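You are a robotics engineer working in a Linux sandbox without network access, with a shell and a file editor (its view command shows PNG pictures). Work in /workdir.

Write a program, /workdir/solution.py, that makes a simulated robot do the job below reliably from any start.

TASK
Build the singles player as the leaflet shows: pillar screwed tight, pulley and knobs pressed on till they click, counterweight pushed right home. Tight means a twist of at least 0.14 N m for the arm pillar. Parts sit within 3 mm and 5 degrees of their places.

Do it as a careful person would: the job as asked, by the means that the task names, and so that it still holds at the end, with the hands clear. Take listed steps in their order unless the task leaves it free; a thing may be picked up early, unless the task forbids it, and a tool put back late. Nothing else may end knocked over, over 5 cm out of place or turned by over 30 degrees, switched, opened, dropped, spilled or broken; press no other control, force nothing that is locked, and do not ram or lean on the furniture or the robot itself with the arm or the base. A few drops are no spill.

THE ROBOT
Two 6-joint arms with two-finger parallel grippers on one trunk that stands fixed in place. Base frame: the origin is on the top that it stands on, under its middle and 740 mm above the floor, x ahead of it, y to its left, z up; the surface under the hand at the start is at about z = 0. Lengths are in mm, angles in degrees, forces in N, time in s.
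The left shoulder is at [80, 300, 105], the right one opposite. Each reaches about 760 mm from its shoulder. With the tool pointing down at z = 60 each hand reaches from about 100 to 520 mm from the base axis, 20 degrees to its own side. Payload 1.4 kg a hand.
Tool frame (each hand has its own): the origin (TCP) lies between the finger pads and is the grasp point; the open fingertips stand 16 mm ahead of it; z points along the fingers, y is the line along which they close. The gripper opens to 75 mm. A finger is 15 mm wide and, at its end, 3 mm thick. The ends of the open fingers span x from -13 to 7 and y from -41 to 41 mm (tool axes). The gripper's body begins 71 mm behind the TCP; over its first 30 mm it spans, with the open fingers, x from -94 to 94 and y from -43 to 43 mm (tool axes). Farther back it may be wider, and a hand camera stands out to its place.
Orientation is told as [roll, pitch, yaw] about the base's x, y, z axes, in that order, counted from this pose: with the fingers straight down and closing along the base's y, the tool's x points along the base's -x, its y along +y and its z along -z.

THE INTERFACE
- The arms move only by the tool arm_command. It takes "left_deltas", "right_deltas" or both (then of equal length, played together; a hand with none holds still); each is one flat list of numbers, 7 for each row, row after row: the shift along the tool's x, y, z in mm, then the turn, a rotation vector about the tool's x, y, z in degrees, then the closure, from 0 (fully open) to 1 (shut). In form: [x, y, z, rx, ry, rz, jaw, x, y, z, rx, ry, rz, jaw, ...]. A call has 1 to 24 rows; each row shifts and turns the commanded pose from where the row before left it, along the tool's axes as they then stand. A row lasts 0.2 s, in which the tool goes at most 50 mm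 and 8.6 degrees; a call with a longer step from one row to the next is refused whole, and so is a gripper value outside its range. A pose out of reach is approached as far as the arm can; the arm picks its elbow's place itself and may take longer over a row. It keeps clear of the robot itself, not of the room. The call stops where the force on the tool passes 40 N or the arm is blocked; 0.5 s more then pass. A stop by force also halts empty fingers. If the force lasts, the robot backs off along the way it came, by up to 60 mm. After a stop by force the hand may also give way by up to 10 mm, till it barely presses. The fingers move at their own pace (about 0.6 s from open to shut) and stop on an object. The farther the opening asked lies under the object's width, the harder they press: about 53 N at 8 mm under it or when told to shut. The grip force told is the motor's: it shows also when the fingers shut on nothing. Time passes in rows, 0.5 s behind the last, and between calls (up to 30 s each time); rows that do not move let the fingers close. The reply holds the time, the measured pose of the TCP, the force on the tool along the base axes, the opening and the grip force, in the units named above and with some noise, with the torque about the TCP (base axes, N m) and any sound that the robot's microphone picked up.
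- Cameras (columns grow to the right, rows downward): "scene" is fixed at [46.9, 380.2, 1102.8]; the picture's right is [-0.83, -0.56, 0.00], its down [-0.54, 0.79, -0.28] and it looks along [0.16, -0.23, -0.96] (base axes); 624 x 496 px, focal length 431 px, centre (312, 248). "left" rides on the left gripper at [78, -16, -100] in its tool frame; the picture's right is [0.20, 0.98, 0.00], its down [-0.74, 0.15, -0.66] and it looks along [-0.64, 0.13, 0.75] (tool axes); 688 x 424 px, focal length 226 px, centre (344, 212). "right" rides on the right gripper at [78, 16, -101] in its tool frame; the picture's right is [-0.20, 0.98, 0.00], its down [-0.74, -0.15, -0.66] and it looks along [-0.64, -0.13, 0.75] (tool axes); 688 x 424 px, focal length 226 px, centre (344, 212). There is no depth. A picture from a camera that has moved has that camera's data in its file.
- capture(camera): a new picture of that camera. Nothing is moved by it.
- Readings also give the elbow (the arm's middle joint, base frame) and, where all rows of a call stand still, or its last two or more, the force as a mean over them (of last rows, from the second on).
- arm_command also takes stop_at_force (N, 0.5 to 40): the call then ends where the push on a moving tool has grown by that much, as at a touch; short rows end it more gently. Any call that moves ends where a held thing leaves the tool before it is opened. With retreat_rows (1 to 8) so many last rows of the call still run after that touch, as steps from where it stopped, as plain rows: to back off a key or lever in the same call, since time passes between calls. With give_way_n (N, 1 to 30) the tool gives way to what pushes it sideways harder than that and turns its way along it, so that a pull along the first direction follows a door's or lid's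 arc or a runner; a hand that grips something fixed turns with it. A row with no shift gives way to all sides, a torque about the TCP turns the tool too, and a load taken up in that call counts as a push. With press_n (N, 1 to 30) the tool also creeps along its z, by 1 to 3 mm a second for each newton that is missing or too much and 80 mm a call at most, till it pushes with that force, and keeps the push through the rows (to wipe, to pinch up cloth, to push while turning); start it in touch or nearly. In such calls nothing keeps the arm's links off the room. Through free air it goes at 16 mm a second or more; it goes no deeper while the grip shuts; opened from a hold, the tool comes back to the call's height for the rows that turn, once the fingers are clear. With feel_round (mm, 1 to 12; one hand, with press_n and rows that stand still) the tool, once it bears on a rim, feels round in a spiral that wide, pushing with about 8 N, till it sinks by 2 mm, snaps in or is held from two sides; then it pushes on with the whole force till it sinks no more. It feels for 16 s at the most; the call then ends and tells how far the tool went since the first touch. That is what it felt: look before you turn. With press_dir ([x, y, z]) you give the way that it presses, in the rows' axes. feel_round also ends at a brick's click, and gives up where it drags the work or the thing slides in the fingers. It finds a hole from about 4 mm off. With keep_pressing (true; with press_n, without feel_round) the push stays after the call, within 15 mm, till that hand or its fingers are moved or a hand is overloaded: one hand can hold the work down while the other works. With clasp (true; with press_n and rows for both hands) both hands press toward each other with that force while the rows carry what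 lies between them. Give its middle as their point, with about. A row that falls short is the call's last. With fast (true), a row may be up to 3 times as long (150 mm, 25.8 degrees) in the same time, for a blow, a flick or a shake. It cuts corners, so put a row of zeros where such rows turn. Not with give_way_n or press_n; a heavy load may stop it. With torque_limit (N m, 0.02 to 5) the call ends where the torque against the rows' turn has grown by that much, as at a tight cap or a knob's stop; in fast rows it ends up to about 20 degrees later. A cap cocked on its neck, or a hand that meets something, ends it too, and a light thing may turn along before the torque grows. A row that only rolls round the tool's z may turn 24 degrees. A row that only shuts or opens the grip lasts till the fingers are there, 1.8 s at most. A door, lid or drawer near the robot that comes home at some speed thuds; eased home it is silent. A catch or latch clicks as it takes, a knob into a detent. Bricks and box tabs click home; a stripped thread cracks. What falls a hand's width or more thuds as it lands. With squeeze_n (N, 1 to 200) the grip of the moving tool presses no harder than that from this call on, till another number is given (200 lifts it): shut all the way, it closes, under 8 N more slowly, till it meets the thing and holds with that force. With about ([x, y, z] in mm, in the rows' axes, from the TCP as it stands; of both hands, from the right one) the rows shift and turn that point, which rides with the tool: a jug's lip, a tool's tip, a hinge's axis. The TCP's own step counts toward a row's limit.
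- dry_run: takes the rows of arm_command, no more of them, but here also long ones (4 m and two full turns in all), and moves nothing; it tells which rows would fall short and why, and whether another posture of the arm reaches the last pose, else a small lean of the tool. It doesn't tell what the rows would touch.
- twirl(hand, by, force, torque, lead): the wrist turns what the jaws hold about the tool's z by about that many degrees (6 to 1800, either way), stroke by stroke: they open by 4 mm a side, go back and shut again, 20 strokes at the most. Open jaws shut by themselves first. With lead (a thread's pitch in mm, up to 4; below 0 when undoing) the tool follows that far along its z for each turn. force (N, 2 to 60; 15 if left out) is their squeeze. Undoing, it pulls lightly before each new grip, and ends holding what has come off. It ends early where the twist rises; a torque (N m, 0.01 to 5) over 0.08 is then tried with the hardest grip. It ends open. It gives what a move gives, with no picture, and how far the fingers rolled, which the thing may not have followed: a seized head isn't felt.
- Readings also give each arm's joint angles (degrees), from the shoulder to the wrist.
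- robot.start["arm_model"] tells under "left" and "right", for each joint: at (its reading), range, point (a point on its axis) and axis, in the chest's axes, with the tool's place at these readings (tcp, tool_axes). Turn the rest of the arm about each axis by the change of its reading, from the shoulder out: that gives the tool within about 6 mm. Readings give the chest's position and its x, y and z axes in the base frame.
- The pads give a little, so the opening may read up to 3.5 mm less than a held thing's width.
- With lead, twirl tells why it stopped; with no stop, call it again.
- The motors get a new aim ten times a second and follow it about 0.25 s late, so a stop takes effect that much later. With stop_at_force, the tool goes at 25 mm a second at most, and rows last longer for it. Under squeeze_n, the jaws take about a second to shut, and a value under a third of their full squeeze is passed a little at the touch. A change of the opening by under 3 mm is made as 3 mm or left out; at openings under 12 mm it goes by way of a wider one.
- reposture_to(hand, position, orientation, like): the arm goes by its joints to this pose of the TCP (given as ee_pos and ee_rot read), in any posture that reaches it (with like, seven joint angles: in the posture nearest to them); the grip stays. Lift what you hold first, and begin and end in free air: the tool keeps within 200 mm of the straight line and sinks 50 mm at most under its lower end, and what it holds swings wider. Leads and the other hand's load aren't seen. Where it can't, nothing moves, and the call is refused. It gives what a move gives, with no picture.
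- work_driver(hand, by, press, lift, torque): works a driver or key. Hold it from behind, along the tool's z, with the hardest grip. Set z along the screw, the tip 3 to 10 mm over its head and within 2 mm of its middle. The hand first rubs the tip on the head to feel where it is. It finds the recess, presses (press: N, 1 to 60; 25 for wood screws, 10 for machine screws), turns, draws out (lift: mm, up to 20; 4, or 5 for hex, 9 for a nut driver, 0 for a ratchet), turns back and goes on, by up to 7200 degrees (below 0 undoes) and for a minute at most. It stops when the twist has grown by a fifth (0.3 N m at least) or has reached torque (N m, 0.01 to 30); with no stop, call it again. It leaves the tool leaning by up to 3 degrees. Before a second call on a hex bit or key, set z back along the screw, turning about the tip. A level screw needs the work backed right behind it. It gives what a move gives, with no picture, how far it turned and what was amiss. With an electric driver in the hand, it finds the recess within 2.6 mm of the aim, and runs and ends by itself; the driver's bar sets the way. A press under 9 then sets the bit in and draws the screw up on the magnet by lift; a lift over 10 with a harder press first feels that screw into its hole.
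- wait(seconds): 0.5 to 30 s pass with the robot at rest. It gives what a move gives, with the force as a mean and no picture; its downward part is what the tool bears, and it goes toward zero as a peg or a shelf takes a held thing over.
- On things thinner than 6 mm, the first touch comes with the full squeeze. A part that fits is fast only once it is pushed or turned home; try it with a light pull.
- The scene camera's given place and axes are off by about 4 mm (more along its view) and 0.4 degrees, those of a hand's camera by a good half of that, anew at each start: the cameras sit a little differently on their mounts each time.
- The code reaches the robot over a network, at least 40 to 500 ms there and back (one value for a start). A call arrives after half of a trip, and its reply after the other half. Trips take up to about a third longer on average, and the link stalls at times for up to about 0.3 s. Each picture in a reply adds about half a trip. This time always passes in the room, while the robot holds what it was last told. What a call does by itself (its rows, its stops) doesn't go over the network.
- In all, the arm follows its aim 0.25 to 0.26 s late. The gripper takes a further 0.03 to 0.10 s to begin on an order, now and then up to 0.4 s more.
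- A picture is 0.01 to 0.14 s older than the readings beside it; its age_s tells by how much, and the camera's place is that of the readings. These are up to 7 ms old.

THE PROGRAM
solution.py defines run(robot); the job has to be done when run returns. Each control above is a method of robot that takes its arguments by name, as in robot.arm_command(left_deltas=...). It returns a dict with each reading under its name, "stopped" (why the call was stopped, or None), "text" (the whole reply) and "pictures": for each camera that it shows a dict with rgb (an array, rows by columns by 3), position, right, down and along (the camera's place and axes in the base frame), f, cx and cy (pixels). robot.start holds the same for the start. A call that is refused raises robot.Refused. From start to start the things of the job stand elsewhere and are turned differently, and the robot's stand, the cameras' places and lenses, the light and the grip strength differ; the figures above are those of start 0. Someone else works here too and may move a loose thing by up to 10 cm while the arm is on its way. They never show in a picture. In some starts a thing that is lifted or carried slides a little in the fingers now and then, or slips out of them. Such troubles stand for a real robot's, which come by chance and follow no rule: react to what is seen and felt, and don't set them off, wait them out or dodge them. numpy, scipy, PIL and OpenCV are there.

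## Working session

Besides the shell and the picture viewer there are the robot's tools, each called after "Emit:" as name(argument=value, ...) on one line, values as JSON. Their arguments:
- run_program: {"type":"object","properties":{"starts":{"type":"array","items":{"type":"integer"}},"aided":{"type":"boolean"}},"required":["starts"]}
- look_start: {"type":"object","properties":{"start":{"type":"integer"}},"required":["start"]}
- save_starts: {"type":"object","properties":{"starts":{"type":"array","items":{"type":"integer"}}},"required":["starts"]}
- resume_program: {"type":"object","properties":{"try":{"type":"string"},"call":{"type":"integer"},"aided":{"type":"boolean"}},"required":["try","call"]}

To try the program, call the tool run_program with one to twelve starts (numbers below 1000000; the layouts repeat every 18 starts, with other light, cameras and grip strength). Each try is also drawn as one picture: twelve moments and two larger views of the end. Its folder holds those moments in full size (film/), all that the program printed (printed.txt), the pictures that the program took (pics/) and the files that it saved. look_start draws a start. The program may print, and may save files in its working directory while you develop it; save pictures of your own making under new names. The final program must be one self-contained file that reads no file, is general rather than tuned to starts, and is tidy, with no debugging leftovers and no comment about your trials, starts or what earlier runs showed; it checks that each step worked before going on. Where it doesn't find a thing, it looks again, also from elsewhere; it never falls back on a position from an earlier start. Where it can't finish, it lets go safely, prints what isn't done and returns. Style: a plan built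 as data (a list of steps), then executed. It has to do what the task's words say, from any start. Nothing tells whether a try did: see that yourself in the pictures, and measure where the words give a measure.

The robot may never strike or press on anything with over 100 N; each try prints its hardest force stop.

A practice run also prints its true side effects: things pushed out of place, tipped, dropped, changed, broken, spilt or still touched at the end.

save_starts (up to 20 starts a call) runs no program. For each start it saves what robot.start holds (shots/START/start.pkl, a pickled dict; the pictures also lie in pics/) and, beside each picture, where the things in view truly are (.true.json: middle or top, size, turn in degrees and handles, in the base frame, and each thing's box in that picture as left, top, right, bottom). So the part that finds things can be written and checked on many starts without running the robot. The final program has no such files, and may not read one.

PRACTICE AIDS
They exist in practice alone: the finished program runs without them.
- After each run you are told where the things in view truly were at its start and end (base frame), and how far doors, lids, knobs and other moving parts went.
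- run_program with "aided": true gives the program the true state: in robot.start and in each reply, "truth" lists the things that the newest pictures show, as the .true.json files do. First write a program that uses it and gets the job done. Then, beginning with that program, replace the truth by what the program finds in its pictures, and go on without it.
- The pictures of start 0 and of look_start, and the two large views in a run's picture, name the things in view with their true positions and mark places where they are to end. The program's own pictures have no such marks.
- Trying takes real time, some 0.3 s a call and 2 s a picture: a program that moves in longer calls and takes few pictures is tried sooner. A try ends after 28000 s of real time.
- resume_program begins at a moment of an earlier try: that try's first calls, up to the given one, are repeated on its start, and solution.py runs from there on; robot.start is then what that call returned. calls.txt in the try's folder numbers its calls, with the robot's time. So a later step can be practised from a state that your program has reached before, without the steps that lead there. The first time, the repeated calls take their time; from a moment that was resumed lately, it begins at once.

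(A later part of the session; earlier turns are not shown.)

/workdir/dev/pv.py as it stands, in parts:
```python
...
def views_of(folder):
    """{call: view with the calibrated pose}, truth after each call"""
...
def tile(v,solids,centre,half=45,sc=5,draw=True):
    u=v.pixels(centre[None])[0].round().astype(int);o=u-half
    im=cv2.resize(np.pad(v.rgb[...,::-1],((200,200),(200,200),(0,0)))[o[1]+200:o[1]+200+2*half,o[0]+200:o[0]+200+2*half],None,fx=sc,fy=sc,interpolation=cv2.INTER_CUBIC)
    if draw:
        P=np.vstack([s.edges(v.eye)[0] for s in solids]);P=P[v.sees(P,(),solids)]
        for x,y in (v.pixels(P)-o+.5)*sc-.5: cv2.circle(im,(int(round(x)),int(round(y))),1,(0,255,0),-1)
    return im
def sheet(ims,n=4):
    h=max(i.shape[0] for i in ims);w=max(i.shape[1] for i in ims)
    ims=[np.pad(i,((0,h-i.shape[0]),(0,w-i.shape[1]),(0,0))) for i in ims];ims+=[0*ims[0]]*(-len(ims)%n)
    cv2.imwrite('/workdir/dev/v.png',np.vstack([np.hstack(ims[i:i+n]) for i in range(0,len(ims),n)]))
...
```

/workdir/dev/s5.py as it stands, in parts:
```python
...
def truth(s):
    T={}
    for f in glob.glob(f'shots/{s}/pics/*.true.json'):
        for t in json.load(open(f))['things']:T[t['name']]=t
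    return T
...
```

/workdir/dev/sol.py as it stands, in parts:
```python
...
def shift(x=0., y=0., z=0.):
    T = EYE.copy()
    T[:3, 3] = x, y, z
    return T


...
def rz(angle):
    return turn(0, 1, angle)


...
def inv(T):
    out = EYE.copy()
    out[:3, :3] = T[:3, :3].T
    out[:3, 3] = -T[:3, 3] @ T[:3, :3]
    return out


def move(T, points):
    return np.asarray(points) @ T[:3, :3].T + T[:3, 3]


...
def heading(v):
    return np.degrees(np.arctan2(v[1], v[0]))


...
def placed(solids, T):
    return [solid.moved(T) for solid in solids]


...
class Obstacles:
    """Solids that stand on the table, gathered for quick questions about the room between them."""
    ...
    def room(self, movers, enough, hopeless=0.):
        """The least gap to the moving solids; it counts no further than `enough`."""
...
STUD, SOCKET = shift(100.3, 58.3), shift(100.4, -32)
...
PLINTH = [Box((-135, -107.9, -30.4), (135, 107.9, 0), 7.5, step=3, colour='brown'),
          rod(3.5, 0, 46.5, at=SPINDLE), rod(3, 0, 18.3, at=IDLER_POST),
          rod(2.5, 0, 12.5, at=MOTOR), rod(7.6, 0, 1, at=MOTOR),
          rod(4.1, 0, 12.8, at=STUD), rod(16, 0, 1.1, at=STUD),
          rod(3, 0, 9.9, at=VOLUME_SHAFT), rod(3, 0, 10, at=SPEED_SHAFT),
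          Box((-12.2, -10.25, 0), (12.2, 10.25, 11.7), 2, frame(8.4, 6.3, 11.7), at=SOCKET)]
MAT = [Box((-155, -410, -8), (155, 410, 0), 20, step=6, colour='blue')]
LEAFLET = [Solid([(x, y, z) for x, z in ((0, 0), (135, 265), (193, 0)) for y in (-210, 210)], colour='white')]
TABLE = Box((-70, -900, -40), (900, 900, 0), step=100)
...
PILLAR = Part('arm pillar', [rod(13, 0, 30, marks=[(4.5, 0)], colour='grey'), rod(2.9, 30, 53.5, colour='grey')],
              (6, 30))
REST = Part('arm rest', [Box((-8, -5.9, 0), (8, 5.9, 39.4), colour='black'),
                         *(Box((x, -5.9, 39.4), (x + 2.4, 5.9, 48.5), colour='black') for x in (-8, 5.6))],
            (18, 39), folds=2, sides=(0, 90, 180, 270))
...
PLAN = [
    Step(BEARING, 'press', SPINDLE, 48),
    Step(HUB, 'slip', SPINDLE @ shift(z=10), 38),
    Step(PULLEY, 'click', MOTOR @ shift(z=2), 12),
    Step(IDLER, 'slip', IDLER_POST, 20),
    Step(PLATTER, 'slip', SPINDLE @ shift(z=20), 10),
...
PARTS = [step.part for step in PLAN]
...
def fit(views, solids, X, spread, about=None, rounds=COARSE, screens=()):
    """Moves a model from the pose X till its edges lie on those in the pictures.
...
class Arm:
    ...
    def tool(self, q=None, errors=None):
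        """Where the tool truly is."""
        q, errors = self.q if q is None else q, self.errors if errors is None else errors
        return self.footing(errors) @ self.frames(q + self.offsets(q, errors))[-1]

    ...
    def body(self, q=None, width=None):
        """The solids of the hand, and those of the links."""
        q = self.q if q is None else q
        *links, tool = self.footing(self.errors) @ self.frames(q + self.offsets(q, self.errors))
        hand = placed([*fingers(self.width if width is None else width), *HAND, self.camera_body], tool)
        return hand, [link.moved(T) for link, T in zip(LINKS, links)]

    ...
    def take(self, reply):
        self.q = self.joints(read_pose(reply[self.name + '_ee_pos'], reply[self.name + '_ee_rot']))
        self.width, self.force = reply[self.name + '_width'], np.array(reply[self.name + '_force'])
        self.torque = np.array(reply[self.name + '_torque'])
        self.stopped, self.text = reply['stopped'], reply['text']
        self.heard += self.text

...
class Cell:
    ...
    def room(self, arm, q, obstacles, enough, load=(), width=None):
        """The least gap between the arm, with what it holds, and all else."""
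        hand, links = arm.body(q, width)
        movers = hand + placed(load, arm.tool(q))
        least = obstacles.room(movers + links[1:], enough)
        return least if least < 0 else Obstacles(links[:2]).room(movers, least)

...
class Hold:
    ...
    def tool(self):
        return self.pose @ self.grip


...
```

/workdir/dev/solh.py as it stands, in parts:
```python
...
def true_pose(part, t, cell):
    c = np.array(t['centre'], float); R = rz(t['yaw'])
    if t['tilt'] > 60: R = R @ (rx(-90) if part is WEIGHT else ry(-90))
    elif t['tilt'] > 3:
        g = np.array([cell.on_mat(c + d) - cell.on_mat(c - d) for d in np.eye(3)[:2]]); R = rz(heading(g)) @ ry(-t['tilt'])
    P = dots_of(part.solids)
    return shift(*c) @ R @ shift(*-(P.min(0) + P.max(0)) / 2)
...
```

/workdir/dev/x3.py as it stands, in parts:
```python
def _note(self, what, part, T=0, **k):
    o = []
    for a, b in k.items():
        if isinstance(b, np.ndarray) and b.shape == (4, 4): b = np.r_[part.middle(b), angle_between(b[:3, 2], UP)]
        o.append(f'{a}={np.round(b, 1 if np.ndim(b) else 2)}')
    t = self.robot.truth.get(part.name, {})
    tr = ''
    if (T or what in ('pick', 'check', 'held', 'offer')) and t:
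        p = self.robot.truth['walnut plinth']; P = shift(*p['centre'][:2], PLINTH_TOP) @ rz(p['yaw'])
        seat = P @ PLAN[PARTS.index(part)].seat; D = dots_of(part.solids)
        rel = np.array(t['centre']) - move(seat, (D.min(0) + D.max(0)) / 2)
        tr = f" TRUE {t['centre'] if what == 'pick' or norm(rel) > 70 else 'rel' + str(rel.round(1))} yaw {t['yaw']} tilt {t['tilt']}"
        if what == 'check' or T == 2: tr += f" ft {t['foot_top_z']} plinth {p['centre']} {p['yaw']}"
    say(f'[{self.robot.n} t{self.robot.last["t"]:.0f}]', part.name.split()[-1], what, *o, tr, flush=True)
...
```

```bash
cd /workdir; sed -i "s/        o.append(f'{a}={np.round(b, 1 if np.ndim(b) else 2)}')/        o.append(f'{a}={b}' if isinstance(b, (bool, str, np.bool_)) else f'{a}={np.round(b, 1 if np.ndim(b) else 2)}')/" dev/x3.py; cut -c1-215 runs/016_start18/log.txt | grep -v "pillar plinth\|rest plinth" | sed 's/plinth \[340.*//' | head -100
```

```text
gauge [0.52 0.71 0.   0.   0.   0.12] [array([  0.53,  -0.53,  -0.26,  -4.19,   1.76,  -1.44,   0.38,   0.17,   0.31, -17.41,  -2.61,  -1.38,  -0.1 ,  -0.43]), array([-0.61,  0.5 ,  0.18, -0.59, -2.82, -0.26,  0.43,
== checkpoint 46: built 0
[48 t133] pillar study support=0.73 n=272 change=[ 2.6  2.8 -0.2] 
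[48 t133] pillar pick X=[505.8 -99.2  20.8  90. ] planned=[ 503.2 -102.    21.    90. ]  TRUE [492.0, -108.0, 21.0] yaw 32.0 tilt 90
[50 t136] pillar grip miss=[ 0.8 -0.2  0.5  0.1  0.2  0.1] 
[51 t137] pillar width w=-0.9 
[53 t138] pillar held change=[-0.5 -0.5 -0.6] tilt=[-0.4 -2.2 -0.5] support=0.79 fs=0.8  TRUE [491.0, -109.0, 58.0] yaw 59.0 tilt 89
[56 t146] pillar held change=[-1.8 -1.   1.5] tilt=[1.  2.  0.9] support=0.77 fs=0.79  TRUE rel[ 2.7 -3.7 21.2] yaw -60.0 tilt 1
[58 t148] pillar held change=[-2.1 -1.1  2. ] tilt=[-0.8 -1.  -0.8] support=0.77 fs=0.78  TRUE rel[ 1.7 -0.7 20.2] yaw -60.0 tilt 1
[60 t150] pillar offer miss=[-0.3 -0.1  0.2 -0.   0.1  0.1]  TRUE rel[ 0.7  0.3 21.2] yaw -60.0 tilt 0
(15|0|4)(7|0|2)[62 t152] pillar enter short=-1.52 miss=[-1.3 -0.7  0.9 -0.1  0.   0.3] f=[ 1.2 -0.7  1.8]  TRUE rel[-0.3  0.3  5.2] yaw -60.0 tilt 0
[64 t154] pillar held change=[-1.9 -1.2  1.5] tilt=[0.9 2.2 0.8] support=0.78 fs=0.8  TRUE rel[-0.3  0.3  5.2] yaw -60.0 tilt 0
[64 t154] pillar SEATED off=[-0.  -1.1 -0.6 -0.2 -0.1 29.6]  TRUE rel[-0.3  0.3  5.2] yaw -60.0 tilt 0
[66 t156] pillar stroke n=11 lean=7.5 q0=[30.9 39.  64.3 77.  94.  52.8] q1=[ 35.1  39.3  63.8  76.4  82.8 -42.6] 
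[75 t181] pillar turned w=25.3 tq=[-5. -8.  5.] f=[ 6.  -4.   3.1] left=[ 1.5 -0.7  1.3  0.1  0.4 -0.2]  TRUE rel[-0.3  0.3  5.2] yaw -158.0 tilt 0 ft [52.0, 106.0] 
[81 t197] pillar turned w=25.5 tq=[  1. -13.  10.] f=[-0.1  1.6  1.7] left=[ 0.7 -1.2  1.6  0.1  0.4 -0.4]  TRUE rel[-0.3  0.3  4.2] yaw 103.0 tilt 0 ft [51.0, 105.0] 
[87 t212] pillar turned w=25.5 tq=[ -1. -17.  12.] f=[-5.7  3.2  1. ] left=[ 2.2 -1.   1.8  0.4  0.8 -0.5]  TRUE rel[-0.3  0.3  4.2] yaw 3.0 tilt 0 ft [51.0, 105.0] 
[93 t228] pillar turned w=25.3 tq=[ -4. -12.   8.] f=[ 2.8 -0.3  2.4] left=[ 1.7 -1.   0.3  0.2  0.8 -0.4]  TRUE rel[-0.3  0.3  4.2] yaw -95.0 tilt 0 ft [51.0, 105.0] 
[100 t244] pillar turned w=25.5 tq=[ 1. 10. 10.] f=[ 8.1 -3.6  5.8] left=[ 1.7 -0.9 -0.5 -0.1  0.6 -0.5]  TRUE rel[-0.3  0.3  3.2] yaw 167.0 tilt 0 ft [50.0, 104.0] 
[106 t259] pillar turned w=25.5 tq=[ -4. -13.  10.] f=[1.1 0.2 1.2] left=[ 1.1 -0.9  0.4  0.3  0.8 -0.9]  TRUE rel[-0.3  0.3  3.2] yaw 68.0 tilt 0 ft [50.0, 104.0] 
[112 t275] pillar turned w=25.3 tq=[ 4. 10.  8.] f=[ 7.5 -4.7  4.1] left=[ 1.4 -0.9 -0.3 -0.1  0.4 -0.3]  TRUE rel[-0.3  0.3  3.2] yaw -31.0 tilt 0 ft [50.0, 104.0] 
[118 t291] pillar turned w=25.3 tq=[-8. -4.  9.] f=[ 3.1 -2.7  2.7] left=[ 0.9 -0.7  1.1  0.1  0.3 -0.6]  TRUE rel[-0.3  0.3  2.2] yaw -129.0 tilt 0 ft [49.0, 103.0] 
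[126 t307] pillar turned w=25.3 tq=[-4. -5. 10.] f=[2.  0.2 1.9] left=[ 1.4 -0.9 -0.3  0.2  0.2 -0.4]  TRUE rel[-0.3  0.3  2.2] yaw 132.0 tilt 0 ft [49.0, 103.0] 
[132 t322] pillar turned w=25.6 tq=[-2. -2. 11.] f=[ 4.7 -1.7  2.4] left=[ 1.5 -0.9  0.5  0.3  0.6 -0.5]  TRUE rel[-0.3  0.3  2.2] yaw 34.0 tilt 0 ft [49.0, 103.0] 
[138 t339] pillar turned w=25.5 tq=[  2. -12.  17.] f=[-5.4  2.7  0.3] left=[-1.3  0.3  0.9  0.2 -0.2 -0.8]  TRUE rel[-0.3  0.3  1.2] yaw -44.0 tilt 0 ft [48.0, 102.0] 
   [143] arm_command torque_limit=0.12 : stopped in row 18 (left hand): the torque grew by the amount asked; the commanded pose is now the measured one | STOPPED stopped in row 18 (left hand): the torque grew by the
[144 t354] pillar turned w=25.3 tq=[ -3.  15. -10.] f=[ 2.4 -0.8  0.2] left=[ -1.3   0.5   1.8  -2.3  -0.2 -17.9]  TRUE rel[-0.3  0.3  1.2] yaw -47.0 tilt 0 ft [48.0, 102.0] 
[149 t362] pillar squeeze s=10 w=25.6 
[151 t363] pillar exp a=2 got=0.8 tz=0.07 lead=[-0.2 -0.9  0.1 -0.7  0.1 -1.5]  TRUE rel[-0.3  0.3  1.2] yaw -48.0 tilt 0 ft [48.0, 102.0] 
[153 t364] pillar exp a=4 got=2.31 tz=0.12 lead=[-0.1 -0.7 -0.1 -0.6  0.1 -1.9]  TRUE rel[-0.3  0.3  1.2] yaw -48.0 tilt 0 ft [48.0, 102.0] 
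[155 t366] pillar exp a=6 got=4.33 tz=0.11 lead=[-0.1 -0.6 -0.3 -0.3  0.1 -1.9]  TRUE rel[-0.3  0.3  1.2] yaw -48.0 tilt 0 ft [48.0, 102.0] 
[157 t367] pillar exp a=8 got=6.44 tz=0.1 lead=[-0.2 -0.6 -0.4 -0.2  0.1 -1.8]  TRUE rel[-0.3  0.3  1.2] yaw -48.0 tilt 0 ft [48.0, 102.0] 
[159 t368] pillar exp a=10 got=8.68 tz=0.09 lead=[-0.2 -0.5 -0.5  0.1  0.1 -1.6]  TRUE rel[-0.3  0.3  1.2] yaw -48.0 tilt 0 ft [48.0, 102.0] 
[161 t369] pillar exp a=12 got=10.38 tz=0.12 lead=[-0.1 -0.5 -0.4  0.1  0.  -1.8]  TRUE rel[-0.3  0.3  1.2] yaw -48.0 tilt 0 ft [48.0, 102.0] 
[163 t371] pillar exp a=14 got=12.32 tz=0.14 lead=[ 0.  -0.3 -0.7  0.4  0.3 -1.8]  TRUE rel[-0.3  0.3  1.2] yaw -48.0 tilt 0 ft [48.0, 102.0] 
[165 t372] pillar exp a=16 got=14.25 tz=0.12 lead=[ 0.1 -0.3 -0.8  0.5  0.3 -1.8]  TRUE rel[-0.3  0.3  1.2] yaw -48.0 tilt 0 ft [48.0, 102.0] 
[167 t373] pillar exp a=18 got=16.34 tz=0.15 lead=[-0.  -0.4 -0.5  0.3  0.2 -1.8]  TRUE rel[-0.3  0.3  1.2] yaw -48.0 tilt 0 ft [48.0, 102.0] 
[169 t374] pillar exp a=20 got=17.98 tz=0.18 lead=[ 0.1 -0.4 -0.6  0.4  0.3 -2.1]  TRUE rel[-0.3  0.3  1.2] yaw -48.0 tilt 0 ft [48.0, 102.0] 
[171 t376] pillar exp a=22 got=20.29 tz=0.07 lead=[-0.  -0.2 -0.8  0.6  0.3 -1.9]  TRUE rel[-0.3  0.3  1.2] yaw -48.0 tilt 0 ft [48.0, 102.0] 
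[173 t377] pillar exp a=24 got=22.41 tz=0.12 lead=[-0.  -0.4 -0.6  0.5  0.4 -1.8]  TRUE rel[-0.3  0.3  1.2] yaw -48.0 tilt 0 ft [48.0, 102.0] 
[179 t384] pillar squeeze s=20 w=25.3 
[181 t385] pillar exp a=2 got=0.62 tz=0.11 lead=[-0.2 -0.8 -0.5 -0.5  0.4 -1.7]  TRUE rel[-0.3  0.3  1.2] yaw -48.0 tilt 0 ft [48.0, 102.0] 
[183 t386] pillar exp a=4 got=2.14 tz=0.11 lead=[-0.1 -0.7 -0.6 -0.4  0.4 -2. ]  TRUE rel[-0.3  0.3  1.2] yaw -48.0 tilt 0 ft [48.0, 102.0] 
[185 t387] pillar exp a=6 got=4.16 tz=0.16 lead=[-0.1 -0.6 -0.8 -0.2  0.4 -2. ]  TRUE rel[-0.3  0.3  1.2] yaw -48.0 tilt 0 ft [48.0, 102.0] 
[187 t388] pillar exp a=8 got=5.66 tz=0.21 lead=[-0.1 -0.6 -0.8 -0.2  0.3 -2.5]  TRUE rel[-0.3  0.3  1.2] yaw -48.0 tilt 0 ft [48.0, 102.0] 
[189 t390] pillar exp a=10 got=8.07 tz=0.14 lead=[-0.  -0.7 -0.7 -0.1  0.3 -2. ]  TRUE rel[-0.3  0.3  1.2] yaw -48.0 tilt 0 ft [48.0, 102.0] 
[191 t391] pillar exp a=12 got=9.79 tz=0.11 lead=[-0.  -0.7 -0.7 -0.2  0.3 -2.3]  TRUE rel[-0.3  0.3  1.2] yaw -48.0 tilt 0 ft [48.0, 102.0] 
[193 t392] pillar exp a=14 got=12.22 tz=0.09 lead=[ 0.  -0.6 -0.8  0.1  0.5 -1.8]  TRUE rel[-0.3  0.3  1.2] yaw -48.0 tilt 0 ft [48.0, 102.0] 
[195 t394] pillar exp a=16 got=13.83 tz=0.11 lead=[ 0.  -0.5 -0.9  0.3  0.4 -2.2]  TRUE rel[-0.3  0.3  1.2] yaw -48.0 tilt 0 ft [48.0, 102.0] 
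[197 t395] pillar exp a=18 got=15.85 tz=0.22 lead=[ 0.  -0.6 -0.8  0.2  0.5 -2.2]  TRUE rel[-0.3  0.3  1.2] yaw -48.0 tilt 0 ft [48.0, 102.0] 
[199 t397] pillar exp a=20 got=17.36 tz=0.22 lead=[ 0.1 -0.6 -0.8  0.3  0.4 -2.6]  TRUE rel[-0.3  0.3  1.2] yaw -48.0 tilt 0 ft [48.0, 102.0] 
[201 t398] pillar exp a=22 got=19.99 tz=0.18 lead=[-0.  -0.4 -1.   0.4  0.5 -2.2]  TRUE rel[-0.3  0.3  1.2] yaw -48.0 tilt 0 ft [48.0, 102.0] 
[203 t399] pillar exp a=24 got=21.8 tz=0.24 lead=[ 0.1 -0.4 -1.   0.5  0.5 -2.2]  TRUE rel[-0.3  0.3  1.2] yaw -48.0 tilt 0 ft [48.0, 102.0] 
[210 t406] pillar squeeze s=200 w=24.9 
[212 t408] pillar exp a=2 got=0.32 tz=0.15 lead=[-0.1  0.1 -0.2 -0.5 -0.1 -2.2]  TRUE rel[-0.3  0.3  1.2] yaw -48.0 tilt 0 ft [48.0, 102.0] 
[214 t409] pillar exp a=4 got=1.93 tz=0.22 lead=[-0.1  0.2 -0.5 -0.4 -0.1 -2.6]  TRUE rel[-0.3  0.3  1.2] yaw -50.0 tilt 0 ft [48.0, 102.0] 
[216 t410] pillar exp a=6 got=3.94 tz=0.26 lead=[-0.   0.3 -0.5 -0.3 -0.1 -2.6]  TRUE rel[-0.3  0.3  1.2] yaw -51.0 tilt 0 ft [48.0, 102.0] 
[218 t411] pillar exp a=8 got=5.85 tz=0.28 lead=[-0.1  0.4 -0.7 -0.2 -0.1 -2.7]  TRUE rel[-0.3  0.3  1.2] yaw -53.0 tilt 0 ft [48.0, 102.0] 
[220 t412] pillar exp a=10 got=7.78 tz=0.28 lead=[-0.   0.5 -0.8 -0.1 -0.  -2.7]  TRUE rel[-0.3  0.3  1.2] yaw -55.0 tilt 0 ft [48.0, 102.0] 
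[222 t414] pillar exp a=12 got=9.59 tz=0.24 lead=[-0.   0.6 -1.   0.  -0.  -2.9]  TRUE rel[-0.3  0.3  1.2] yaw -57.0 tilt 0 ft [48.0, 102.0] 
[224 t415] pillar exp a=14 got=11.8 tz=0.28 lead=[-0.1  0.4 -0.6 -0.3  0.  -2.7]  TRUE rel[-0.3  0.3  1.2] yaw -59.0 tilt 0 ft [48.0, 102.0] 
[226 t416] pillar exp a=16 got=13.42 tz=0.28 lead=[-0.   0.4 -0.7 -0.2  0.  -3.1]  TRUE rel[-0.3  0.3  1.2] yaw -60.0 tilt 0 ft [48.0, 102.0] 
[228 t417] pillar exp a=18 got=14.83 tz=0.42 lead=[-0.   0.5 -0.9 -0.1 -0.1 -3.7]  TRUE rel[-0.3  0.3  1.2] yaw -60.0 tilt 0 ft [48.0, 102.0] 
[230 t419] pillar exp a=20 got=16.94 tz=0.41 lead=[-0.   0.2 -0.3 -0.5 -0.  -3.6]  TRUE rel[-0.3  0.3  1.2] yaw -60.0 tilt 0 ft [48.0, 102.0] 
[232 t420] pillar exp a=22 got=19.05 tz=0.36 lead=[-0.   0.3 -0.5 -0.3 -0.1 -3.5]  TRUE rel[-0.3  0.3  1.2] yaw -60.0 tilt 0 ft [48.0, 102.0] 
[234 t421] pillar exp a=24 got=21.49 tz=0.35 lead=[ 0.1  0.2 -0.4 -0.3  0.2 -2.9]  TRUE rel[-0.3  0.3  1.2] yaw -60.0 tilt 0 ft [48.0, 102.0] 
[237 t424] pillar check off=[ 0.1 -0.9  2.2  0.8  0.2  0. ] support=0.83 n=274  TRUE rel[-0.3  0.3  1.2] yaw -60.0 tilt 0 ft [48.0, 102.0] 
== checkpoint 237: built 1
[241 t436] rest study support=0.73 n=250 change=[ 0.4  5.1 -2.8] 
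[241 t436] rest pick X=[ 451.8 -180.2   24.9    0. ] planned=[ 451.4 -185.3   27.7    0. ]  TRUE [450.0, -185.0, 32.0] yaw -90.0 tilt 0
[244 t440] rest grip miss=[-0.1 -0.4  0.5  0.2  0.   0.3] 
[245 t441] rest width w=-0.8 
[247 t443] rest held change=[ 0.6 -0.6 -2.1] tilt=[0.  0.4 0.3] support=0.7 fs=0.69  TRUE [452.0, -185.0, 74.0] yaw -90.0 tilt 0
[249 t446] rest held change=[ 1.2 -0.6 -2.8] tilt=[-1.2  0.7  0.5] support=0.62 fs=0.63  TRUE rel[ 0.  -3.6 26.8] yaw -90.0 tilt 1
[251 t448] rest held change=[ 1.2 -0.6 -2.7] tilt=[-1.4  0.8  0.4] support=0.57 fs=0.59  TRUE rel[ 0.  -0.6 21.8] yaw -90.0 tilt 0
[257 t454] rest offer miss=[-0.2 -0.1 -0.3  0.3 -0.2  0.2]  TRUE rel[ 0.  -0.6 15.8] yaw -90.0 tilt 0
(15|0|1)(9|0|5)[259 t456] rest enter short=7.06 miss=[-3.3 -0.1 -6.4  0.3 -0.5 -0.1] f=[2.8 3.  3.2]  TRUE rel[0.  0.4 7.8] yaw -90.0 tilt 1
(7|0|4)(0|0|7)(-1|3|6)(-1|6|11)(-1|10|13)(-1|13|21)(-1|17|21)(-1|20|24)(-2|23|28)
```

```bash
cd /workdir; grep -v "pillar exp\|turned\| plinth change" runs/016_start20/log.txt | sed 's/plinth \[.*//; s/support=/s=/g' | cut -c1-190 | tail -n +3; for s in 23 25; do cut -c1-190 runs/016_start$s/log.txt | tail -n +3; done; grep "pillar exp" runs/016_start20/log.txt | awk '{print $5,$6,$7,$(NF-17),$(NF-16), $(NF-11)}' | tail -14
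```

```text
[126 t178] pillar study s=0.64 n=284 change=[ 0.3 -0.9 -1.5] 
[126 t178] pillar pick X=[ 445.1 -466.7   19.5   90. ] planned=[ 444.8 -465.8   21.    90. ]  TRUE [451.0, -459.0, 21.0] yaw -139.0 tilt 90
[128 t182] pillar grip miss=[ 0.2  0.5 -0.8  0.1  0.  -0.1] 
[129 t184] pillar width w=-1.2 
[131 t185] pillar held change=[ 0.8 -0.4 -2.1] tilt=[0.1 2.  0.3] s=0.68 fs=0.71  TRUE [450.0, -459.0, 60.0] yaw -21.0 tilt 90
[133 t188] pillar held change=[ 0.7 -0.4 -2.1] tilt=[0.1 1.8 0.7] s=0.66 fs=0.72  TRUE [377.0, -442.0, 64.0] yaw -47.0 tilt 90
(6|0|1)(1|0|5)(0|3|8)[138 t196] pillar put miss=[ 1.  -0.3 -0.3  0.1 -0.1 -0.1] 
[141 t199] pillar study s=0.66 n=283 change=[ 3.  -2.5 -0.1] 
[143 t203] pillar study s=0.66 n=199 change=[-1.2  0.5 -0.7] 
[143 t203] pillar pick X=[ 371.3 -453.    20.3   90. ] planned=[ 372.5 -453.5   20.9   90. ]  TRUE [379.0, -444.0, 21.0] yaw -44.0 tilt 90
   [145] arm_command : the right forearm leant on something, up to 5 N
   [146] arm_command : the right forearm leant on something, up to 10 N
[147 t210] pillar grip miss=[ 0.7  0.6  0.2 -0.6 -0.1 -0.2] 
[148 t211] pillar width w=-1.2 
[150 t213] pillar held change=[ 0.8 -0.7  1.4] tilt=[ 0.1  1.8 -0.2] s=0.76 fs=0.78  TRUE [380.0, -443.0, 58.0] yaw -44.0 tilt 90
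[152 t219] pillar held change=[ 1.3 -0.7  0.7] tilt=[ 0.2 -0.5 -0.3] s=0.8 fs=0.8  TRUE [371.0, -450.0, 76.0] yaw -167.0 tilt 17
(5|0|4)(0|0|11)[157 t226] pillar put miss=[ 0.4  0.1 -0.4 -0.2 -0.4  0.2] 
[160 t229] pillar study s=0.58 n=276 change=[-5.1  0.5  0.2] 
[162 t234] pillar study s=0.64 n=277 change=[-1.8  0.1 -0.6] 
[162 t234] pillar pick X=[ 366.7 -449.2   22.6    0. ] planned=[ 368.5 -449.3   23.2    0. ]  TRUE [366.0, -450.0, 35.0] yaw -167.0 tilt 0
[164 t238] pillar grip miss=[-0.6 -0.2 -0.1  0.   0.2 -0.2] 
[165 t239] pillar width w=-1.2 
[167 t241] pillar held change=[-1.1 -0.6 -0.6] tilt=[-0.4  4.4  0.1] s=0.67 fs=0.68  TRUE [365.0, -450.0, 74.0] yaw -167.0 tilt 0
[169 t245] pillar held change=[-0.8 -0.6 -1.1] tilt=[-0.8  4.2  0.1] s=0.61 fs=0.64  TRUE rel[ 0.7  0.3 25.2] yaw -137.0 tilt 1
[171 t247] pillar held change=[-1.1 -0.6 -0.7] tilt=[-0.8  4.2  0.2] s=0.64 fs=0.69  TRUE rel[ 1.7  1.3 17.2] yaw -137.0 tilt 0
[174 t251] pillar offer miss=[-0.3 -0.5 -0.5 -0.1  0.   0.1]  TRUE rel[ 0.7  1.3 16.2] yaw -137.0 tilt 0
(16|0|2)(11|0|7)(5|2|11)[177 t256] pillar enter short=4.79 miss=[-0.3 -1.4 -4.4  0.   0.1 -0.1] f=[ 1.4  2.3 10.8]  TRUE rel[-0.3  0.3  5.2] yaw -137.0 tilt 0
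[179 t257] pillar held change=[-1.4 -0.6 -0.1] tilt=[-0.6  4.   0.1] s=0.68 fs=0.7  TRUE rel[-0.3  0.3  5.2] yaw -137.0 tilt 0
[179 t257] pillar SEATED off=[  0.2  -0.    4.   -0.   -0.1 -59.8]  TRUE rel[-0.3  0.3  5.2] yaw -137.0 tilt 0
[181 t261] pillar stroke n=11 lean=0.0 q0=[  7.6  12.6 103.3  65.   89.3 -43.4] q1=[ -4.4  12.2 103.8  64.9  89.4  44.6] 
   [263] arm_command torque_limit=0.12 : stopped in row 3 (right hand): the torque grew by the amount asked; the commanded pose is now the measured one | STOPPED stopped in row 3 (right hand
[269 t489] pillar squeeze s=10 w=25.6 
[298 t520] pillar squeeze s=20 w=25.2 
[327 t550] pillar squeeze s=200 w=24.8 
[354 t577] pillar check off=[ 0.4 -1.4  3.7  1.   0.3  0. ] s=0.72 n=275  TRUE rel[-0.3  0.3  1.2] yaw -137.0 tilt 0 ft [48.0, 102.0] 
== checkpoint 354: built 1
[360 t584] rest study s=0.66 n=258 change=[ 1.  -2.4 -3.9] 
[360 t584] rest pick X=[ 404.  -536.7   23.8    0. ] planned=[ 403.  -534.3   27.7    0. ]  TRUE [400.0, -535.0, 32.0] yaw -90.0 tilt 0
[363 t589] rest grip miss=[ 0.4 -0.3  1.2  0.3  0.3 -0. ] 
[364 t590] rest width w=-0.8 
[366 t592] rest held change=[-0.8 -0.9 -0.2] tilt=[-0.3  2.3  0.2] s=0.79 fs=0.82  TRUE [401.0, -538.0, 72.0] yaw -91.0 tilt 0
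[368 t596] rest held change=[-0.1 -0.9 -1. ] tilt=[-0.1  2.7 -0.3] s=0.65 fs=0.67  TRUE rel[-3.  -2.6 24.8] yaw -90.0 tilt 0
[370 t598] rest held change=[ 0.2 -0.7 -1.4] tilt=[-0.5  5.3 -0.1] s=0.65 fs=0.66  TRUE rel[-4.  -0.6 15.8] yaw -90.0 tilt 1
[376 t606] rest offer miss=[-0.8  0.2 -0.1  0.2 -0.4 -0. ]  TRUE rel[-1.   0.4 16.8] yaw -90.0 tilt 0
(15|0|1)(7|0|6)[378 t609] rest enter short=-2.42 miss=[-1.2 -1.   2.6  0.2  0.5 -0. ] f=[0.7 1.1 5.8]  TRUE rel[ 0.   0.4 -0.2] yaw -90.0 tilt 1
[380 t610] rest held change=[-5.7 -1.6  4.3] tilt=[-1.7 -2.   0.3] s=0.53 fs=0.4  TRUE rel[ 0.   0.4 -0.2] yaw -90.0 tilt 1
[380 t610] rest SEATED off=[ 1.   8.2 -7.5 -0.5 -0.2  0.2]  TRUE rel[ 0.   0.4 -0.2] yaw -90.0 tilt 1
[383 t614] rest check off=[ 1.   1.7 -1.9  0.5 -0.7 -1.2] s=0.55 n=258  TRUE rel[-1.   0.4 -0.2] yaw -90.0 tilt 0 ft [46.0, 95.0] 
== checkpoint 383: built 2
[385 t618] arm study s=0.07 n=419 change=[-0.7  0.5  0.6] 
MOVED? {'name': 'tone arm', 'centre': [341.0, -435.0, 19.0], 'size': [33.0, 198.0, 22.0], 'yaw': -89.0, 'tilt': 0, 'foot_top_z': [8.0, 30.0]}
[387 t621] arm study s=0.66 n=421 change=[-0.1 -0.   1.5] 
[387 t621] arm pick X=[ 398.3 -429.2   20.5    0. ] planned=[ 398.4 -429.1   19.     0. ]  TRUE [341.0, -435.0, 19.0] yaw -89.0 tilt 0
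[389 t625] arm grip miss=[-0.3 -0.  -0.5  0.2  0.1  0.1] 
[390 t626] arm width w=0.0 
[392 t628] arm held change=[-0.2 -0.4  0.9] tilt=[ 0.2  0.9 -0.1] s=0.68 fs=0.68  TRUE [342.0, -434.0, 58.0] yaw -89.0 tilt 0
[394 t632] arm held change=[ 1.7 -0.3 -1.4] tilt=[0.  1.8 0.1] s=0.56 fs=0.59  TRUE rel[ 1.2 -0.8 32. ] yaw -89.0 tilt 0
[396 t634] arm held change=[ 1.8 -0.2 -1.3] tilt=[-0.1  1.7  0. ] s=0.6 fs=0.62  TRUE rel[ 2.2  1.2 26. ] yaw -90.0 tilt 0
[402 t642] arm offer miss=[ 2.1  0.3 -0.4  0.1  0.2  0.2]  TRUE rel[ 1.2  1.2 24. ] yaw -90.0 tilt 1
(27|0|3)(21|0|2)(11|0|9)(4|2|12)[406 t648] arm enter short=4.22 miss=[ 3.4 -0.7 -4.3  0.  -0.2  0. ] f=[ 3.6  0.  11.6]  TRUE rel[-0.8  1.2  1. ] yaw -90.0 tilt 0
(4|0|7)(4|4|15)(4|9|19)(5|15|23)(5|20|25)(3|24|30)
[72 t155] pillar study support=0.23 n=265 change=[10.8  8.8 -0.8] 
MOVED? {'name': 'arm pillar', 'centre': [466.0, -346.0, 21.0], 'size': [26.0, 26.0, 54.0], 'yaw': 165.0, 'tilt': 90, 'foot_top_z': [8.0, 34.0]}
[72 t155] pillar pick X=[ 464.2 -335.3   20.    90. ] planned=[ 453.2 -343.9   21.    90. ]  TRUE [466.0, -346.0, 21.0] yaw 165.0 tilt 90
[79 t164] pillar grip miss=[ -0.2  -3.7 -13.    1.6   1.1  -0.4] 
   [80] arm_command : stopped in row 1 (right hand): the force on the tool passed its limit at 41 N (the readings are from after the stop); the commanded pose is now the measured one | STOPP
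[80 t166] pillar width w=-26.0 
== checkpoint 80: built 0
[69 t146] pillar study support=0.3 n=276 change=[12.1 -6.5 -0.9] 
MOVED? {'name': 'arm pillar', 'centre': [496.0, -266.0, 21.0], 'size': [26.0, 26.0, 54.0], 'yaw': -162.0, 'tilt': 90, 'foot_top_z': [8.0, 34.0]}
[69 t146] pillar pick X=[ 493.9 -276.7   20.4   90. ] planned=[ 485.2 -269.6   21.    90. ]  TRUE [496.0, -266.0, 21.0] yaw -162.0 tilt 90
[74 t153] pillar grip miss=[-0.1 -0.1  1.   0.5  0.9 -0.2] 
[75 t154] pillar width w=-26.0 
== checkpoint 75: built 0
a=22 got=19.51 tz=0.35 -0.1 2.4] yaw
a=24 got=21.41 tz=0.3 -0.2 2.5] yaw
a=2 got=0.3 tz=0.23 0.1 2.2] yaw
a=4 got=1.5 tz=0.31 -0. 2.9] yaw
a=6 got=3.3 tz=0.34 -0.2 3.1] yaw
a=8 got=4.31 tz=0.48 -0.3 3.9] yaw
a=10 got=6.11 tz=0.5 -0.3 4.1] yaw
a=12 got=8.71 tz=0.4 -0.4 3.4] yaw
a=14 got=11.21 tz=0.38 -0.2 3.1] yaw
a=16 got=13.4 tz=0.29 3. ] yaw
a=18 got=15.7 tz=0.26 0.1 2.7] yaw
a=20 got=17.7 tz=0.3 -0.2 2.6] yaw
a=22 got=19.5 tz=0.31 -0.2 2.8] yaw
a=24 got=21.01 tz=0.31 -0.2 3.3] yaw
```

```bash
cd /workdir; grep "turned" runs/016_start20/log.txt | awk '{print $1,$(NF-14),$(NF-13),$(NF-12),$(NF-11)}' | tail -4;  grep "pillar exp" runs/016_start20/log.txt | sed 's/.*exp //; s/lead.*yaw//; s/tilt.*//' | head -14 | tr '\n' ';'
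cat > dev/d5.py <<'E'
from pv import *
ims=[]
def fixed(v,c):
    f=fit([v],PLINTH,c.plinth,(8,8,8,1.5,1.5,1.5),v.T);v.T=c.plinth@inv(f.pose)@v.T;return v
for run,L in (('016_start18',((237,PILLAR),(241,PILLAR),(251,PILLAR))),('016_start20',((354,PILLAR),(383,PILLAR),(383,REST),(394,REST),(396,REST)))):
  c,get,out,d=views_of(run)
  for n,part in L:
    v=fixed(get(n),c);X=c.plinth@PLAN[PARTS.index(part)].seat@shift(z=part is PILLAR)
    ims.append(tile(v,placed(part.solids,X),move(X,(0,0,26)),half=42,sc=4))
sheet(ims)
E
python3 dev/d5.py
```

```text
[241 rel[-0.3 0.3 2.2] yaw
[248 rel[-0.3 0.3 2.2] yaw
[256 rel[-0.3 0.3 1.2] yaw
[264 rel[-0.3 0.3 1.2] yaw
a=2 got=0.9 tz=0.06  -123.0 ;a=4 got=2.6 tz=0.08  -123.0 ;a=6 got=4.71 tz=0.08  -123.0 ;a=8 got=6.51 tz=0.14  -123.0 ;a=10 got=8.12 tz=0.15  -123.0 ;a=12 got=10.32 tz=0.12  -123.0 ;a=14 got=12.32 tz=0.14  -123.0 ;a=16 got=14.42 tz=0.17  -123.0 ;a=18 got=16.21 tz=0.13  -123.0 ;a=20 got=18.52 tz=0.11  -123.0 ;a=22 got=20.52 tz=0.13  -123.0 ;a=24 got=22.41 tz=0.17  -123.0 ;a=2 got=1.0 tz=0.06  -123.0 ;a=4 got=2.71 tz=0.13  -123.0 ;
```

View /workdir/dev/v.png

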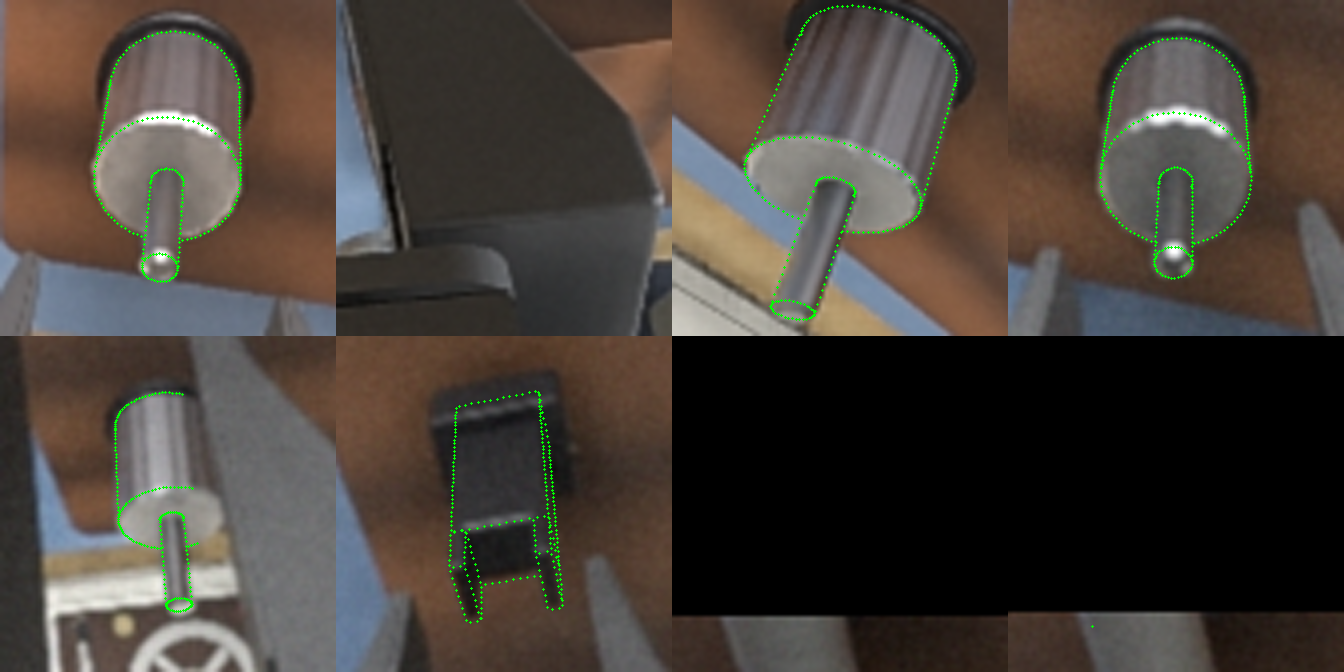

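```bash
cd /workdir; cat > dev/d5.py <<'E'
from pv import *
ims=[]
def fixed(v,c):
    f=fit([v],PLINTH,c.plinth,(8,8,8,1.5,1.5,1.5),v.T);v.T=c.plinth@inv(f.pose)@v.T;return v
c,get,out,d=views_of('016_start18')
v=fixed(get(64),c);X=c.plinth@STUD@shift(z=6.2);ims.append(tile(v,placed(PILLAR.solids,X),move(X,(0,0,26)),half=42,sc=4));ims.append(tile(v,placed(PILLAR.solids,X),move(X,(0,0,26)),half=42,sc=4,draw=0))
v=get(48);X=true_pose(PILLAR,v.truth['arm pillar'],c);ims.append(tile(v,placed(PILLAR.solids,X),move(X,(0,0,26)),half=42,sc=4));ims.append(tile(v,placed(PILLAR.solids,X),move(X,(0,0,26)),half=42,sc=4,draw=0))
c,get,out,d=views_of('016_start20')
for i in (143,145,146,147):
    r=d['log'][i-1][2];a=c.arms[1];a.take(r);hand,links=a.body()
    c.loose=dict(c.loose)
    names={'leaflet':placed(LEAFLET,c.leaflet),'plinth':placed(PLINTH,c.plinth),'table':[TABLE]+placed(MAT,c.mat),**{p.name:placed(p.solids,X) for p,X in c.loose.items()}}
    print(i,a.q,a.tool()[:3,3],[(n,k,round(Obstacles(s).room([m],30,-50),1)) for n,s in names.items() for k,m in enumerate(hand+links[1:]) if Obstacles(s).room([m],30,-50)<22])
print(c.leaflet[:3,3],heading(c.leaflet[:,0]),get(143).truth.get('singles player leaflet'))
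v=get(143);ims.append(cv2.resize(v.rgb[...,::-1],None,fx=.48,fy=.48))
sheet(ims,5)
E
python3 dev/d5.py; ls runs/016_start20/film
```

```text
00_0s.png
01_31s.png
02_61s.png
03_87s.png
04_112s.png
05_157s.png
06_211s.png
07_265s.png
08_333s.png
09_418s.png
10_553s.png
11_657s.pngTraceback (most recent call last):
  File "/workdir/dev/d5.py", line 10, in <module>
    r=d['log'][i-1][2];a=c.arms[1];a.take(r);hand,links=a.body()
                                   ~~~~~~^^^
  File "/workdir/dev/solh.py", line 651, in take
    self.q = self.joints(read_pose(reply[self.name + '_ee_pos'], reply[self.name + '_ee_rot']))
                                   ~~~~~^^^^^^^^^^^^^^^^^^^^^^^
KeyError: 'right_ee_pos'
```

View /workdir/dev/v.png

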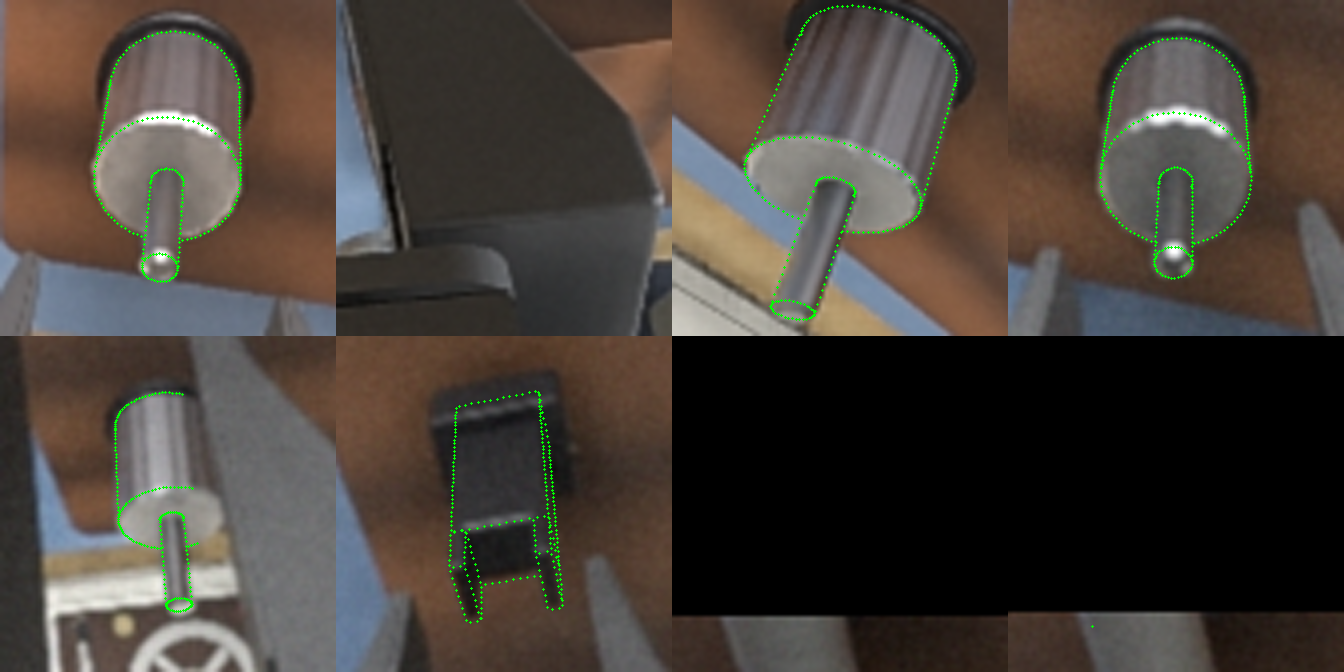

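```bash
cd /workdir; sed -i 's/for i in (143,145,146,147):/for i in (142,145,146,147):/' dev/d5.py; python3 dev/d5.py
```

```text
142 [ -8.88  38.4   76.65  84.06 113.23 -51.5 ] [ 377.71 -447.82   70.23] []
145 [ -9.08  40.55  81.53  76.61 113.53 -51.49] [ 378.36 -449.77   33.88] [('leaflet', 2, np.float64(16.7)), ('table', 0, np.float64(10.2)), ('table', 1, np.float64(10.6)), ('arm pillar', 1, np.float64(17.8)), ('tone arm', 0, np.float64(9.9))]
146 [ -9.12  41.35  82.44  76.54 113.13 -51.46] [ 373.08 -448.2    26.38] [('leaflet', 2, np.float64(15.6)), ('plinth', 2, np.float64(21.0)), ('table', 0, np.float64(3.3)), ('table', 1, np.float64(2.7)), ('arm pillar', 1, np.float64(19.1)), ('tone arm', 0, np.float64(4.5))]
147 [ -9.1   41.31  82.01  76.53 112.96 -51.57] [ 375.28 -448.09   27.4 ] [('leaflet', 2, np.float64(15.6)), ('table', 0, np.float64(4.2)), ('table', 1, np.float64(3.7)), ('arm pillar', 1, np.float64(18.4)), ('tone arm', 0, np.float64(6.1))]
[ 493.91 -171.34    0.  ] -1.445520848785232 {'name': 'singles player leaflet', 'centre': [584.0, -174.0, 133.0], 'size': [420.0, 193.0, 265.0], 'yaw': -92.0, 'tilt': 0, 'foot_top_z': [0.0, 265.0]}
```

View /workdir/dev/v.png

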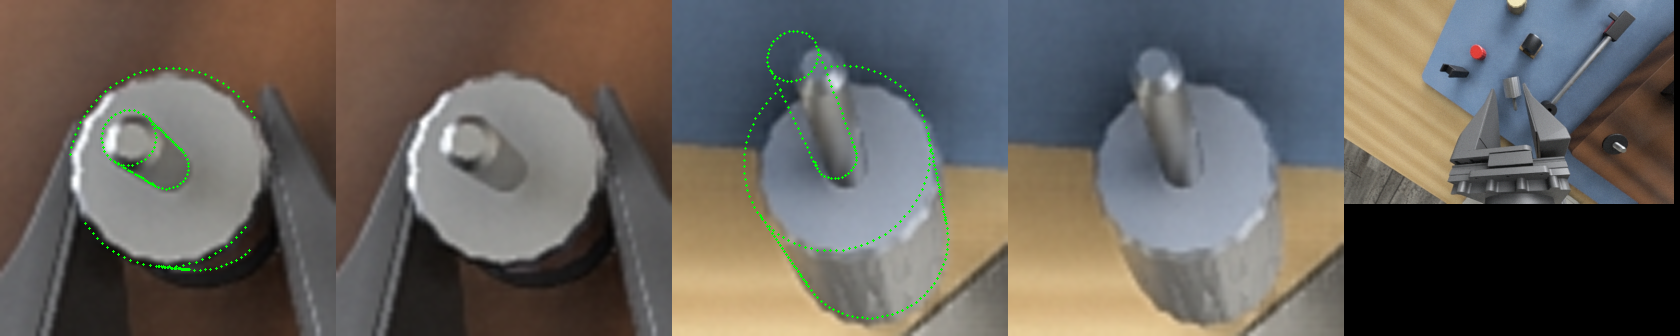

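```bash
cd /workdir; cat > dev/d7.py <<'E'
from pv import *
c,get,out,d=views_of('016_start20')
last=None;a=c.arms[1]
L=shift(584,-174)@rz(-2)@shift(-96)
for i,(n,k,r,p) in enumerate(d['log'][:200]):
    for t in r.get('truth') or []:
        if 'leaflet' in t['name'] and (t['centre'],t['yaw'])!=last: last=t['centre'],t['yaw'];print(i+1,last)
    if 'right_ee_pos' in r and 125<i<160:
        a.take(r);hand,links=a.body();O=Obstacles(placed(LEAFLET,L))
        g=[round(O.room([m],99,-50)) for m in hand+links[1:]]
        if min(g)<25: print(i+1,g,a.force, move(a.tool(),(-94,0,-68)),move(a.tool(),(-94,50,-68)),move(a.tool(),(-94,-50,-68)))
E
python3 dev/d7.py; python3 - <<'E'
import cv2,glob
im=cv2.imread('/workdir/runs/016_start20/film/06_211s.png');print(im.shape);cv2.imwrite('/workdir/dev/v.png',im)
E
```

```text
5 ([584.0, -174.0, 133.0], -92.0)
142 [68, 41, 23, 35, 99, 99, 74, 57] [-5.6  1.1 -0.4] [ 458.14 -365.17   82.92] [ 422.31 -330.29   82.79] [ 493.96 -400.05   83.05]
144 [58, 39, 13, 24, 99, 99, 57, 43] [-5.2 -0.5  0.1] [ 457.39 -364.35   51.3 ] [ 421.65 -329.38   51.39] [ 493.12 -399.33   51.21]
145 ([586.0, -174.0, 133.0], -91.0)
145 [55, 38, 11, 22, 99, 99, 59, 40] [ 1.3 -0.1  3.3] [ 458.85 -367.19   46.59] [ 423.1  -332.25   46.01] [ 494.61 -402.14   47.17]
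146 ([587.0, -174.0, 133.0], -91.0)
146 [58, 32, 11, 23, 81, 99, 53, 38] [-7.1  2.1  4.3] [ 454.18 -366.03   37.81] [ 418.54 -330.96   38.57] [ 489.82 -401.09   37.06]
147 ([588.0, -174.0, 133.0], -91.0)
147 [58, 32, 10, 23, 81, 99, 54, 38] [-6.   0.6  0.1] [ 456.2  -365.87   39.65] [ 420.53 -330.84   40.2 ] [ 491.88 -400.9    39.1 ]
148 [52, 32, 10, 23, 81, 99, 54, 38] [-1.3  1.2  1. ] [ 456.33 -365.52   39.54] [ 420.62 -330.53   40.17] [ 492.03 -400.52   38.92]
149 [62, 40, 20, 32, 99, 99, 67, 53] [ 4.  -1.2 -3.1] [ 457.26 -365.02   76.37] [ 421.53 -330.05   77.22] [ 493.   -399.98   75.53]
(400, 640, 3)
```

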